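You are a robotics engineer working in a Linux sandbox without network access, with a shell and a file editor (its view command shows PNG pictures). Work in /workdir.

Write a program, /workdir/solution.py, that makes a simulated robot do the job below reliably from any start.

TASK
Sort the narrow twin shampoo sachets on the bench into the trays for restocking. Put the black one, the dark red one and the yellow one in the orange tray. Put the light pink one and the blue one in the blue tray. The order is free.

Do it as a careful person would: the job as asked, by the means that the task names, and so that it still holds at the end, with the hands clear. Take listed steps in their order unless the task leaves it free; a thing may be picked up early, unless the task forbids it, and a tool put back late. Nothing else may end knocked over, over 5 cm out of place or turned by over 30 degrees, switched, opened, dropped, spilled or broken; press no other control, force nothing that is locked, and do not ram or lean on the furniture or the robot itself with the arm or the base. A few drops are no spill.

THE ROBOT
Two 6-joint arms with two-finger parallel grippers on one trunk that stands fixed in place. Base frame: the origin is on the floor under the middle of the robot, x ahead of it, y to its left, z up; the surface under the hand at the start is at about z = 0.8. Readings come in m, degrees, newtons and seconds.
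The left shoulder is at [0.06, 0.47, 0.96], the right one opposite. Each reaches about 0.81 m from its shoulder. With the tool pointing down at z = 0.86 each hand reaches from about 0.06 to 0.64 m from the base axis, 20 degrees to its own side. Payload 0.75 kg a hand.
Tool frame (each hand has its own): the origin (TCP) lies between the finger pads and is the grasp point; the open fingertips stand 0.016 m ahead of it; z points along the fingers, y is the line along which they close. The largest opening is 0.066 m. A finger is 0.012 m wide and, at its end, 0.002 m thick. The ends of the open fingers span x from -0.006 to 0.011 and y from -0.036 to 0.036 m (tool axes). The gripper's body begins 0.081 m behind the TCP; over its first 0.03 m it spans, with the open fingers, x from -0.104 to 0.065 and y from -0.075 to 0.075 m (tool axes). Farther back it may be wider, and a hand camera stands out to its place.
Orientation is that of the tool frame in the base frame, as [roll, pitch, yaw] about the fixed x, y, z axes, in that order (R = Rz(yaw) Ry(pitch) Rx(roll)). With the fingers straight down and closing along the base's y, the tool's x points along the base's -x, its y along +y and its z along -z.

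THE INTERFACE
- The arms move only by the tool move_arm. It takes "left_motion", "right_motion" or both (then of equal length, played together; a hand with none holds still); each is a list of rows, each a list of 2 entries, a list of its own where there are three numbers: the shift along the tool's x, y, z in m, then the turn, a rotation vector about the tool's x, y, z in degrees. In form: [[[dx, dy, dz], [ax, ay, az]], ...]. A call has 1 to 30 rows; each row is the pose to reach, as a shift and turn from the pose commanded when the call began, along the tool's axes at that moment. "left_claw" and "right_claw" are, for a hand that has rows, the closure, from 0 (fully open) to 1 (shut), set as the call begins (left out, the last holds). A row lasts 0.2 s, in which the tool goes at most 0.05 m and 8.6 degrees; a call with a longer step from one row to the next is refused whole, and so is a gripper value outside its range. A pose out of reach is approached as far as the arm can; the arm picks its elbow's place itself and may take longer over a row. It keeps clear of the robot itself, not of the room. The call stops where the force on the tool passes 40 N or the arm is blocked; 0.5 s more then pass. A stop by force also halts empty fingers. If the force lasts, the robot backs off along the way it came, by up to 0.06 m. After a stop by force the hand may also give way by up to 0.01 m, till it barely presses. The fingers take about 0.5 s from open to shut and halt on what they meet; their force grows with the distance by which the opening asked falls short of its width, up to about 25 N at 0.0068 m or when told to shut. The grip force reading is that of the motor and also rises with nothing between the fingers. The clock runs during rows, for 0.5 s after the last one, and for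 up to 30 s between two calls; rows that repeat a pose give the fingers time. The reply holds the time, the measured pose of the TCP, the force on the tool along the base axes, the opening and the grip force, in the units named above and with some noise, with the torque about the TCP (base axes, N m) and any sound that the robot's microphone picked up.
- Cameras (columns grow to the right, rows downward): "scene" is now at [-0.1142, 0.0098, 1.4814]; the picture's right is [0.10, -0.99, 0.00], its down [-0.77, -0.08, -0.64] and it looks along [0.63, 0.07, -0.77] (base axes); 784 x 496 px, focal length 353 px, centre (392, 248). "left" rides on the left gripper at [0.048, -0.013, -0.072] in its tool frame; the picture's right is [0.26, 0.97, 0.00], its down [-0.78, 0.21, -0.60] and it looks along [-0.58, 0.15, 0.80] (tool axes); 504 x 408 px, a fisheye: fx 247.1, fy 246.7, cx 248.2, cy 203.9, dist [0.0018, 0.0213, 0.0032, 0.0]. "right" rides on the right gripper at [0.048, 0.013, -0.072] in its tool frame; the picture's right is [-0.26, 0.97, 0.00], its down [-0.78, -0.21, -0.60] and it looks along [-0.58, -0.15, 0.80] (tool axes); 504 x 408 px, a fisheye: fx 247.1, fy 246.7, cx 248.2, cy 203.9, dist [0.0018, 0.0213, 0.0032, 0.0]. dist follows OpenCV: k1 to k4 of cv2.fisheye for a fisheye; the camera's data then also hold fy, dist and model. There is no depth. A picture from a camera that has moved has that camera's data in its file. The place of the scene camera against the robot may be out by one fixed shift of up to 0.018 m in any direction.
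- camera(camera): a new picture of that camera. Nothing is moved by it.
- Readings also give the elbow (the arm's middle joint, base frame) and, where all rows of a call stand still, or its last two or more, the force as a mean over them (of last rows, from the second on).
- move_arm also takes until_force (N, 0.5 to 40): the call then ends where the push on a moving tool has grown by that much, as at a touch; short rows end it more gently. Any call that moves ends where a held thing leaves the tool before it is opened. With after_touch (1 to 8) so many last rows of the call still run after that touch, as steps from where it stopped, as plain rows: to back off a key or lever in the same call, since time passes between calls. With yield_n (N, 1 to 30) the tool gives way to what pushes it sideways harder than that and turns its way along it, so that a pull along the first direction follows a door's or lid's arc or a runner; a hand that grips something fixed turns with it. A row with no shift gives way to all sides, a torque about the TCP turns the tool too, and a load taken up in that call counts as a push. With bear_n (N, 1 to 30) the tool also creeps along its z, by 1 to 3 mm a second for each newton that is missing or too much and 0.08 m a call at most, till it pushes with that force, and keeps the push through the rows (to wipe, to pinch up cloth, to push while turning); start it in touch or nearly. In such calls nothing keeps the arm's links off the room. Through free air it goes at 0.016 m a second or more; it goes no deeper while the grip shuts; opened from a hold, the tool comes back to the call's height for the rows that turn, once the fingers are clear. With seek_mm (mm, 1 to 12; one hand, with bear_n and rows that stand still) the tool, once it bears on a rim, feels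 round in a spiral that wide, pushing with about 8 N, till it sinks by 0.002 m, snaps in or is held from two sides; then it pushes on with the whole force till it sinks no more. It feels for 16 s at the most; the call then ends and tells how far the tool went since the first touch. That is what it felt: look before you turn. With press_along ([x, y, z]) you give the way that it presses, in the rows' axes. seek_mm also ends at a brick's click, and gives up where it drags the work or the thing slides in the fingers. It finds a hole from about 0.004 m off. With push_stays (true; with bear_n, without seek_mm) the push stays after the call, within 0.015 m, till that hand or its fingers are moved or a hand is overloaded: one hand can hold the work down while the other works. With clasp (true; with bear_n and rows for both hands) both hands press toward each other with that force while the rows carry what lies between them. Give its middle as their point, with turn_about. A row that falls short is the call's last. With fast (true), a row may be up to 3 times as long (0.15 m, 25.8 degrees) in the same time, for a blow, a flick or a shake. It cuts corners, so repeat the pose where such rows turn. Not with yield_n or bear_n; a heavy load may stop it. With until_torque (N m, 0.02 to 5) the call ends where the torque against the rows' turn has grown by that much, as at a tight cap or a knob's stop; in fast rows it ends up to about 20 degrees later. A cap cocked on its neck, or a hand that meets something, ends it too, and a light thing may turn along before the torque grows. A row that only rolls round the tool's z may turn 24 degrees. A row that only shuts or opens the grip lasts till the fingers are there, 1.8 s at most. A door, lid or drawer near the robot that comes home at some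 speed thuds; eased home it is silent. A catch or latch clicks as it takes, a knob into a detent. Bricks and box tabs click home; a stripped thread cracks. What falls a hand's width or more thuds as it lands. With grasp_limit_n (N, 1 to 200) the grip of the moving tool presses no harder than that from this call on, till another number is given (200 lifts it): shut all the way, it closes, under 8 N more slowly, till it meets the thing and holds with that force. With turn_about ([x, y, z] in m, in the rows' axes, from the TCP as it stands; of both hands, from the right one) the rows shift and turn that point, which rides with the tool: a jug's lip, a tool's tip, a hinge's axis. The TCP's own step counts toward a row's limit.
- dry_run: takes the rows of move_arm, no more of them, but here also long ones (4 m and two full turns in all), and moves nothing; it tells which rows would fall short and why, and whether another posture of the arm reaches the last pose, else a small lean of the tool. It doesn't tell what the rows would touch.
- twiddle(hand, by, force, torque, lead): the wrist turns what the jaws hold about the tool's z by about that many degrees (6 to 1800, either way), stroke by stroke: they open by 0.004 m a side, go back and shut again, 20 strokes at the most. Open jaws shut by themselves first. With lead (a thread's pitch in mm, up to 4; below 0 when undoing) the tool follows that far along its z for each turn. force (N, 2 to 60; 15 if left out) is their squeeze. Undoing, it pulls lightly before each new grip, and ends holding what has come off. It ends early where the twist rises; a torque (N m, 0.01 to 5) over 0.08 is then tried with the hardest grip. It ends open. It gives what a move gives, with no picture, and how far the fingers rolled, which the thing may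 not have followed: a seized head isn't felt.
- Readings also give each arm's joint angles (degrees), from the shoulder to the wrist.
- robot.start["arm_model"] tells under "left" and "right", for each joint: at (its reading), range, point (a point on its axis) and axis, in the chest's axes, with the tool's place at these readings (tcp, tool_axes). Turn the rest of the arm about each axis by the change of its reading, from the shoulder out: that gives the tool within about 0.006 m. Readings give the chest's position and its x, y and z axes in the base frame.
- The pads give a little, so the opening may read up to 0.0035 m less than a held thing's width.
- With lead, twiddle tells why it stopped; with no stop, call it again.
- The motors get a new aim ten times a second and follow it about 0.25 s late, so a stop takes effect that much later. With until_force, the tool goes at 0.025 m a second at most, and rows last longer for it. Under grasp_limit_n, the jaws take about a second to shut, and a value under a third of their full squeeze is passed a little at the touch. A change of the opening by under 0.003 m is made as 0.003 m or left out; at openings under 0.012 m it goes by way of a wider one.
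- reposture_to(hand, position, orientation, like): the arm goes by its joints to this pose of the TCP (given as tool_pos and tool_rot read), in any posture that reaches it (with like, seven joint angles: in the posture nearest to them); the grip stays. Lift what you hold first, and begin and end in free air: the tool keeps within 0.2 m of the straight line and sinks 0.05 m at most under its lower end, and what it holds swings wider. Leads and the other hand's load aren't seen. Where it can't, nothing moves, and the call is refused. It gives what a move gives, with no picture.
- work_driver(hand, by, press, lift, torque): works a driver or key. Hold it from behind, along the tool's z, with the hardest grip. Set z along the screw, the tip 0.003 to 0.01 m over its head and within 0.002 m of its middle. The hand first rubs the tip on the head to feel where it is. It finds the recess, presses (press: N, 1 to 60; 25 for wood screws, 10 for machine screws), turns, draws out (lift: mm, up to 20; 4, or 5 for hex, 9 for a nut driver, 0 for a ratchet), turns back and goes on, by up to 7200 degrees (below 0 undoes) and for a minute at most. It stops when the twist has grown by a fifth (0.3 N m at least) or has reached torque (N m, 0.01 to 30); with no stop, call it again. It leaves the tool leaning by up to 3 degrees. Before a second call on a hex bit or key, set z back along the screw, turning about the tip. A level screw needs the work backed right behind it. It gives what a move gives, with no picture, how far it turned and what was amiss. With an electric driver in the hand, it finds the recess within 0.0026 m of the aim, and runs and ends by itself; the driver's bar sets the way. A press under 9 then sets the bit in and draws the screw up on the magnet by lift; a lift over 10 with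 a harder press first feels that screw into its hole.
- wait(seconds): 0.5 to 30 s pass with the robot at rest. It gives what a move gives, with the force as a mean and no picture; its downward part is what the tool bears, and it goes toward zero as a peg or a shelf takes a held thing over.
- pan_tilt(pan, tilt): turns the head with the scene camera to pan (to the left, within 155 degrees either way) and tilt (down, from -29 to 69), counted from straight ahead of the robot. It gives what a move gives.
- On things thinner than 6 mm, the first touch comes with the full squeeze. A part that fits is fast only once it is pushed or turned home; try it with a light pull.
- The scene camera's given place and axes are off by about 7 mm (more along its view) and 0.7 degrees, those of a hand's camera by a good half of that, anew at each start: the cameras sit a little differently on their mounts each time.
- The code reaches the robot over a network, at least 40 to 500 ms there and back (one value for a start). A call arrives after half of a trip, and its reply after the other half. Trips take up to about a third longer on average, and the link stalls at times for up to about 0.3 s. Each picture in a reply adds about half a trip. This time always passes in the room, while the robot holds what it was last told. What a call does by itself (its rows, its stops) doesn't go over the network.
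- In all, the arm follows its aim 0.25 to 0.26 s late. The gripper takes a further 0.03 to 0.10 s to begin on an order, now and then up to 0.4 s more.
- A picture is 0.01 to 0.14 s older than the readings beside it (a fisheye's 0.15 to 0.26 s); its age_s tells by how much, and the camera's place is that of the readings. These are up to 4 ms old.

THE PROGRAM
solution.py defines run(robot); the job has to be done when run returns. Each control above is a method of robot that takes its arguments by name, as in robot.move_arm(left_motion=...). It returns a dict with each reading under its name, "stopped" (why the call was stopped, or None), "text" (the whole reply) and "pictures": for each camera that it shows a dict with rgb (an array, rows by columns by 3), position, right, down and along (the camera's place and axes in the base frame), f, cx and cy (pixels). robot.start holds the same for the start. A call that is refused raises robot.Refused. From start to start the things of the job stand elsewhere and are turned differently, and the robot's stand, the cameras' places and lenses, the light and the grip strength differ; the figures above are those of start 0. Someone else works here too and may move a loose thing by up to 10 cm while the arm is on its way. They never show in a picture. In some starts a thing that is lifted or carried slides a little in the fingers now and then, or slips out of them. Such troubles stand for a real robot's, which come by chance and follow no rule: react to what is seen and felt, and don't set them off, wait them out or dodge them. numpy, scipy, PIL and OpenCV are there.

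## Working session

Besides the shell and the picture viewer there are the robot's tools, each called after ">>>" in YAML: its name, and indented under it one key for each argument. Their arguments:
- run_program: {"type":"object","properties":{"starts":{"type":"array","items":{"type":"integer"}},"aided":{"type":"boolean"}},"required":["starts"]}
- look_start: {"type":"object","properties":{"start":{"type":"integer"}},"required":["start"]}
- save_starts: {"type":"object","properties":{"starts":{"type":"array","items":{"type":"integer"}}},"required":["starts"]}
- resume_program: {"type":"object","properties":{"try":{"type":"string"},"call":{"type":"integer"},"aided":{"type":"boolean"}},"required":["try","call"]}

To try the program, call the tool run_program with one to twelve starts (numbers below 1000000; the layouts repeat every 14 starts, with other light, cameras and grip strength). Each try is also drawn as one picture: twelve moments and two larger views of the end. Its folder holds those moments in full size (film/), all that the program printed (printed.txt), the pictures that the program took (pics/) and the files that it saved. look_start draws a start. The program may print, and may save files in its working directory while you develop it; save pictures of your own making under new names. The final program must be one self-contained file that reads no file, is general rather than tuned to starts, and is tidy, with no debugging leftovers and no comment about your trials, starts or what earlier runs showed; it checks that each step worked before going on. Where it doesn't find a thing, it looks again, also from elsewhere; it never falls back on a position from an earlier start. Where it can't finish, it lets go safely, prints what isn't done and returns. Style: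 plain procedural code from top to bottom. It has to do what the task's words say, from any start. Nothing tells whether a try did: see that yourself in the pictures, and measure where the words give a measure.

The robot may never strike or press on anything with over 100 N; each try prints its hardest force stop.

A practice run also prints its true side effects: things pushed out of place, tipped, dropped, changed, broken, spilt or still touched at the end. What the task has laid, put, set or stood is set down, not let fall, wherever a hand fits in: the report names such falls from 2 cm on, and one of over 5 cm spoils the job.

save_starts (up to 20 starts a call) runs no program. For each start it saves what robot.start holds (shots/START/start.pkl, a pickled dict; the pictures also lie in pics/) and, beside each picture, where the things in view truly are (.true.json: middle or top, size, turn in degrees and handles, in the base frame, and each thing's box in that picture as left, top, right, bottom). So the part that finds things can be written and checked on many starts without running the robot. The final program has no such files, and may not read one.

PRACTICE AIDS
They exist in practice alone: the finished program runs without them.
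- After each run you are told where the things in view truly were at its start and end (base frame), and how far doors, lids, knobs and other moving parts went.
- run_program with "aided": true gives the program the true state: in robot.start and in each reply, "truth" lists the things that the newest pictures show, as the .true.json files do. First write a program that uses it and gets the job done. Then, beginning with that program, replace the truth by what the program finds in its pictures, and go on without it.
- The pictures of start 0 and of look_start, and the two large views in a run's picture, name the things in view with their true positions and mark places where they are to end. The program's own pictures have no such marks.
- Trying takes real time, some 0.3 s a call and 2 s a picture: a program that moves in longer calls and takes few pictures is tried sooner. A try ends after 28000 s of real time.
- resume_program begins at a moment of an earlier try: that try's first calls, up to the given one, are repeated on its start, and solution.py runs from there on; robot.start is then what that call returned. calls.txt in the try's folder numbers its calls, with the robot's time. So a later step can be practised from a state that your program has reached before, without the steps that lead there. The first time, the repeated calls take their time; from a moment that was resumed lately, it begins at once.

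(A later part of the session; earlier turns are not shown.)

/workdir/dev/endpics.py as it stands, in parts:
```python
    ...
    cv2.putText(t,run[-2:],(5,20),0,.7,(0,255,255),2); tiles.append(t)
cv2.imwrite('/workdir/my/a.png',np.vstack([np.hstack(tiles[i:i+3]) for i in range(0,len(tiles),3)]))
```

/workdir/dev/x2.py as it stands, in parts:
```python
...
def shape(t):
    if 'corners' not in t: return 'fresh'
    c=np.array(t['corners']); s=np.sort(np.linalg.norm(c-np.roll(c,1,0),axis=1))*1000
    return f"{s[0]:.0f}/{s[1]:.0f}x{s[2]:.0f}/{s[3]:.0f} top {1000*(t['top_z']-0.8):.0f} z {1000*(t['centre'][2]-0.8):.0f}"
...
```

```bash
cd /workdir; sed -n '40,66p;146,174p' runs/029_start72/calls.txt | cut -c1-200 | tr '\n' ';'; echo; python - <<'E'
import cv2,numpy as np,glob,json
def S(n):
    im=cv2.imread(f'runs/029_start72/pics/{n}.png')[150:370,230:570]; im=cv2.resize(im,None,fx=1.1,fy=1.1,interpolation=cv2.INTER_CUBIC); cv2.putText(im,n,(5,20),0,.6,(0,255,255),2); return im
top=np.hstack([S(n) for n in('056_scene','084_scene','177_scene','206_scene')])
tiles=[]
for s in range(66,78):
    fs=sorted(glob.glob(f'runs/029_start{s}/pics/*.png'))
    # last hand picture that comes right before a scene picture
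    idx=[i for i in range(1,len(fs)) if 'scene' in fs[i] and 'scene' not in fs[i-1]]
    f=fs[idx[-1]-1]
    im=cv2.imread(f)[0:330,65:439].copy(); cv2.putText(im,f'{s} '+f.split('/')[-1][:-4],(5,20),0,.6,(0,255,255),2); tiles.append(im)
g=np.vstack([np.hstack(tiles[i:i+4]) for i in range(0,12,4)])
top=cv2.resize(top,(g.shape[1],top.shape[0]))
cv2.imwrite('my/a.png',np.vstack([top,g]))
E
```

```text
40 76.1 s camera;41 81.0 s move_arm;42 82.5 s pan_tilt;43 83.1 s camera;44 91.2 s move_arm;45 91.8 s camera;46 94.2 s move_arm;47 94.7 s camera;48 96.9 s move_arm;49 97.4 s camera;50 99.4 s move_arm;51 101.2 s move_arm;52 103.3 s move_arm;53 105.4 s move_arm;54 107.4 s move_arm;55 108.0 s camera;56 110.0 s move_arm;57 112.3 s move_arm;58 113.5 s move_arm;59 115.2 s move_arm;60 117.5 s move_arm;61 119.0 s move_arm;62 120.6 s move_arm;63 124.5 s move_arm;64 126.1 s pan_tilt;65 126.6 s camera;66 135.1 s move_arm;146 284.5 s move_arm;147 285.0 s camera;148 287.6 s move_arm;149 289.1 s move_arm;150 289.6 s camera;151 291.0 s camera;152 293.1 s move_arm;153 295.0 s move_arm;154 297.1 s move_arm;155 299.2 s move_arm;156 299.7 s camera;157 301.8 s move_arm;158 304.1 s move_arm;159 305.7 s move_arm;160 308.1 s move_arm;161 309.6 s move_arm;162 312.3 s move_arm;163 313.7 s move_arm;164 315.7 s move_arm;165 317.8 s move_arm;166 320.3 s move_arm;167 322.3 s move_arm;168 324.0 s move_arm;169 329.1 s move_arm;170 330.6 s pan_tilt;171 331.2 s camera;172 339.8 s move_arm;173 340.3 s camera;174 342.7 s move_arm;
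```

View /workdir/my/a.png

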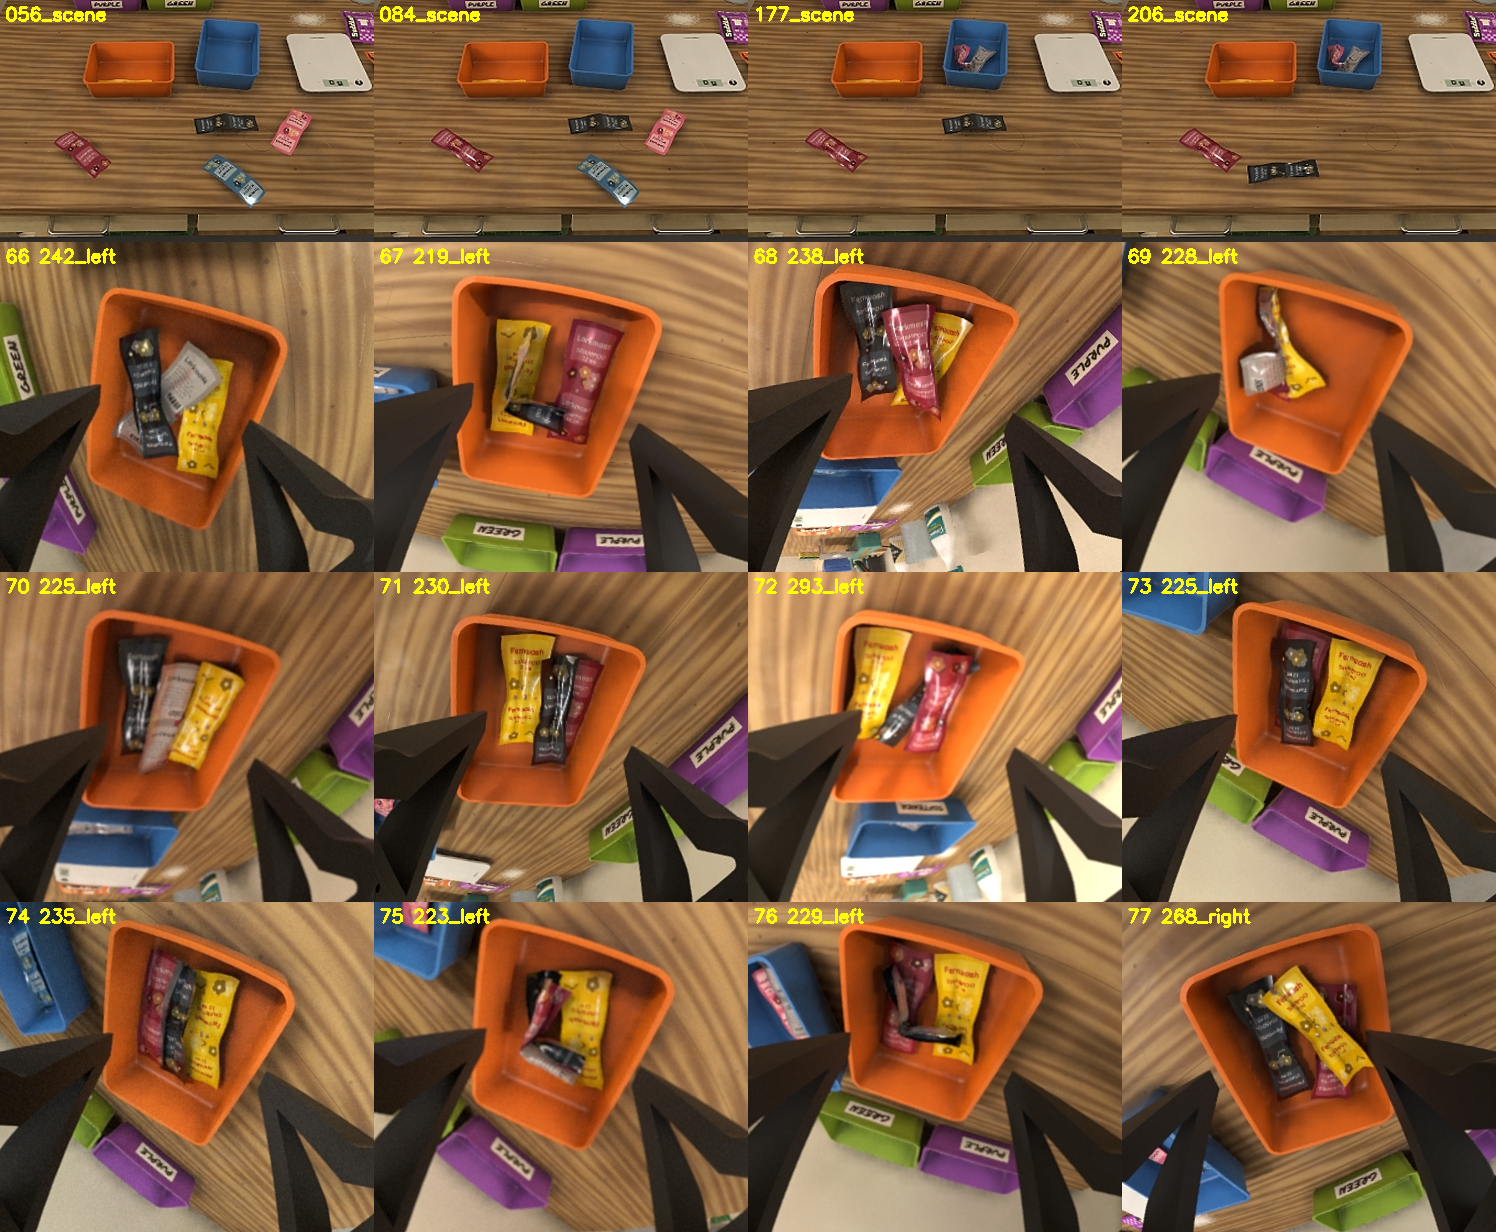

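```bash
cd /workdir; ls runs/029_start69/pics | grep png | tail -12 | tr '\n' ' '; python - <<'E'
import cv2,numpy as np,glob
fs=sorted(glob.glob('runs/029_start69/pics/*.png'))
hand=[f for f in fs if 'scene' not in f][-5:]
sc=[f for f in fs if 'scene' in f][-3:]
def L(im,f): im=im.copy(); cv2.putText(im,f.split('/')[-1][:-4],(5,20),0,.7,(0,255,255),2); return im
r1=np.hstack([L(cv2.imread(f),f) for f in hand[:3]])
r2=[L(cv2.imread(f),f) for f in hand[3:]]
im=cv2.imread(sc[0]); 
hsv=cv2.cvtColor(im,cv2.COLOR_BGR2HSV); m=(hsv[...,0]>6)&(hsv[...,0]<14)&(hsv[...,1]>215)&(hsv[...,2]>110); m[:,:200]=0; m[300:]=0
y,x=np.median(np.argwhere(m),axis=0).astype(int)
r2.append(L(cv2.resize(im[y-42:y+43,x-52:x+53],(504,408),interpolation=cv2.INTER_CUBIC),sc[0]))
cv2.imwrite('my/a.png',np.vstack([r1,np.hstack(r2)]))
f=cv2.imread('runs/029_start69/film.png'); cv2.imwrite('my/b.png',cv2.resize(f[600:],None,fx=1.25,fy=1.25,interpolation=cv2.INTER_CUBIC))
E
```

```text
191_left.png 194_left.png 195_left.png 203_left.png 212_left.png 214_left.png 228_left.png 232_scene.png 234_scene.png 236_scene.png 238_left.png 242_right.png 
```

View /workdir/my/a.png

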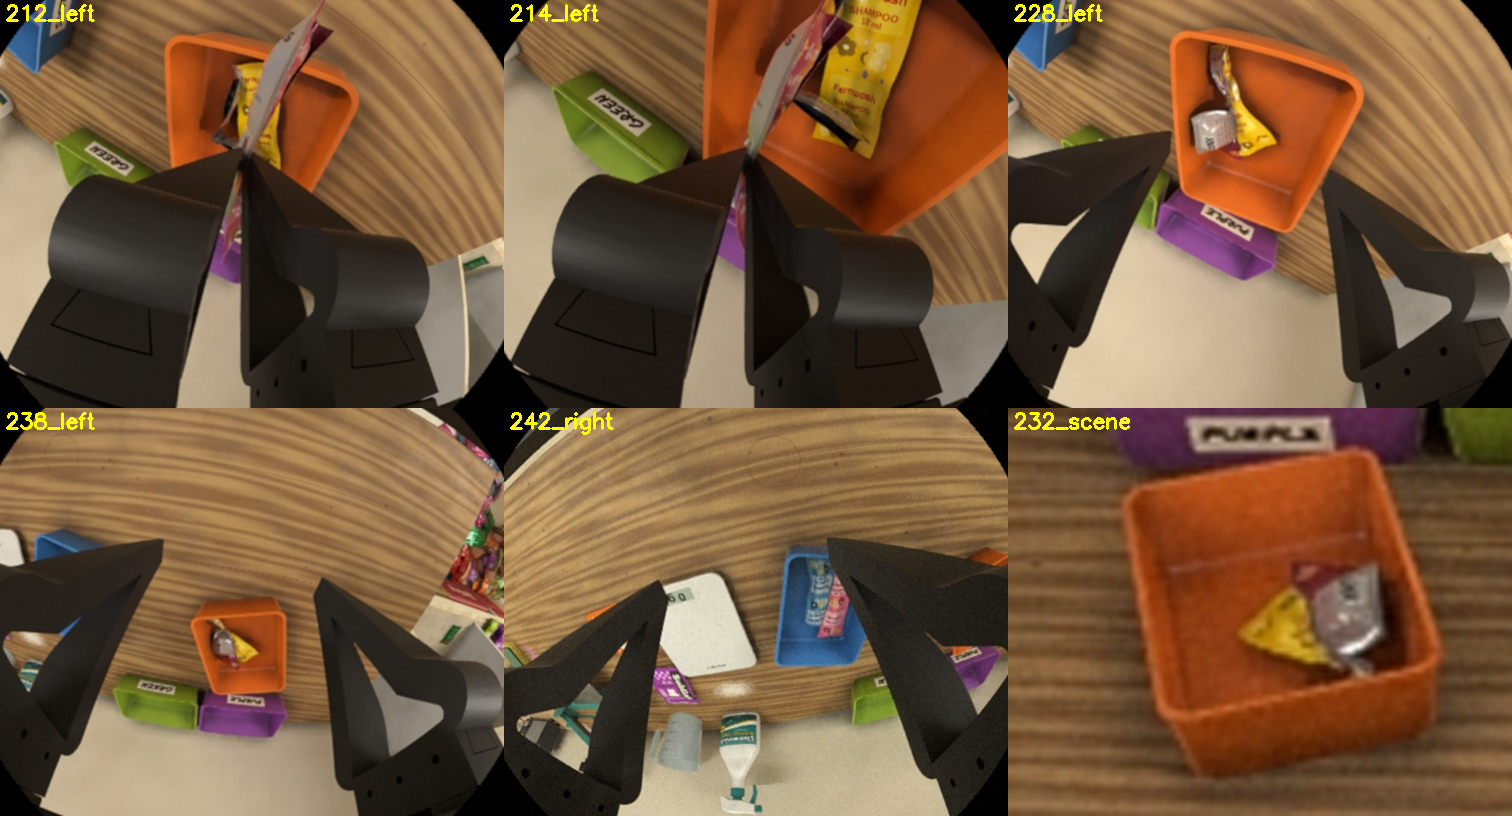

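View /workdir/my/b.png

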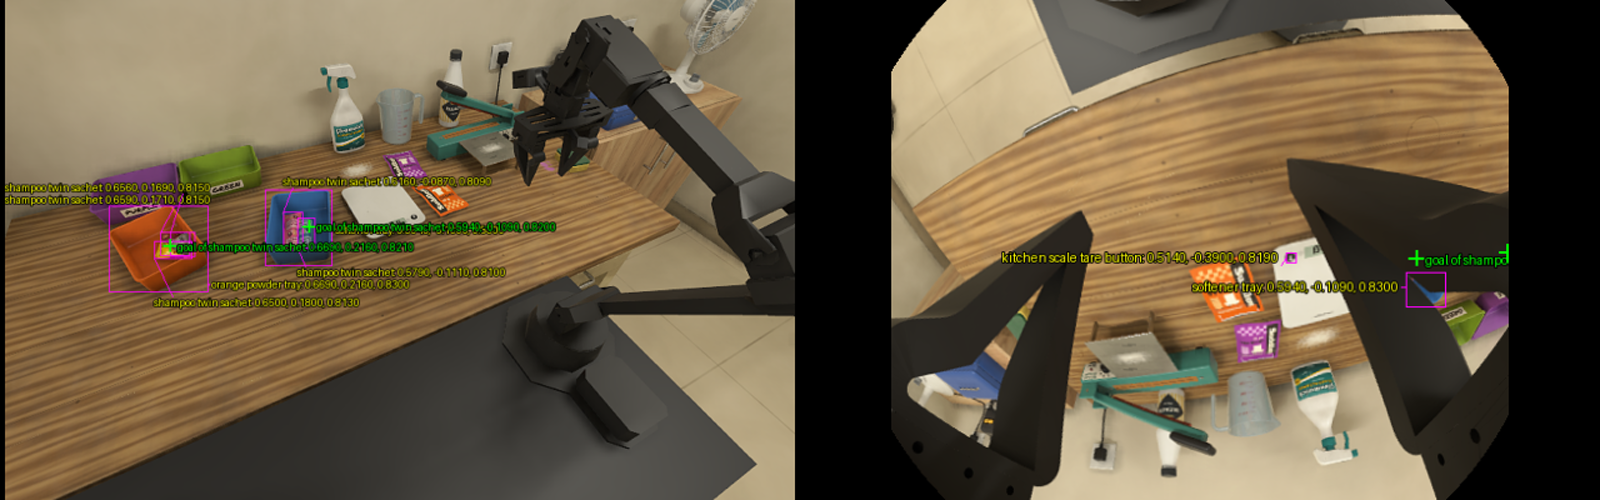

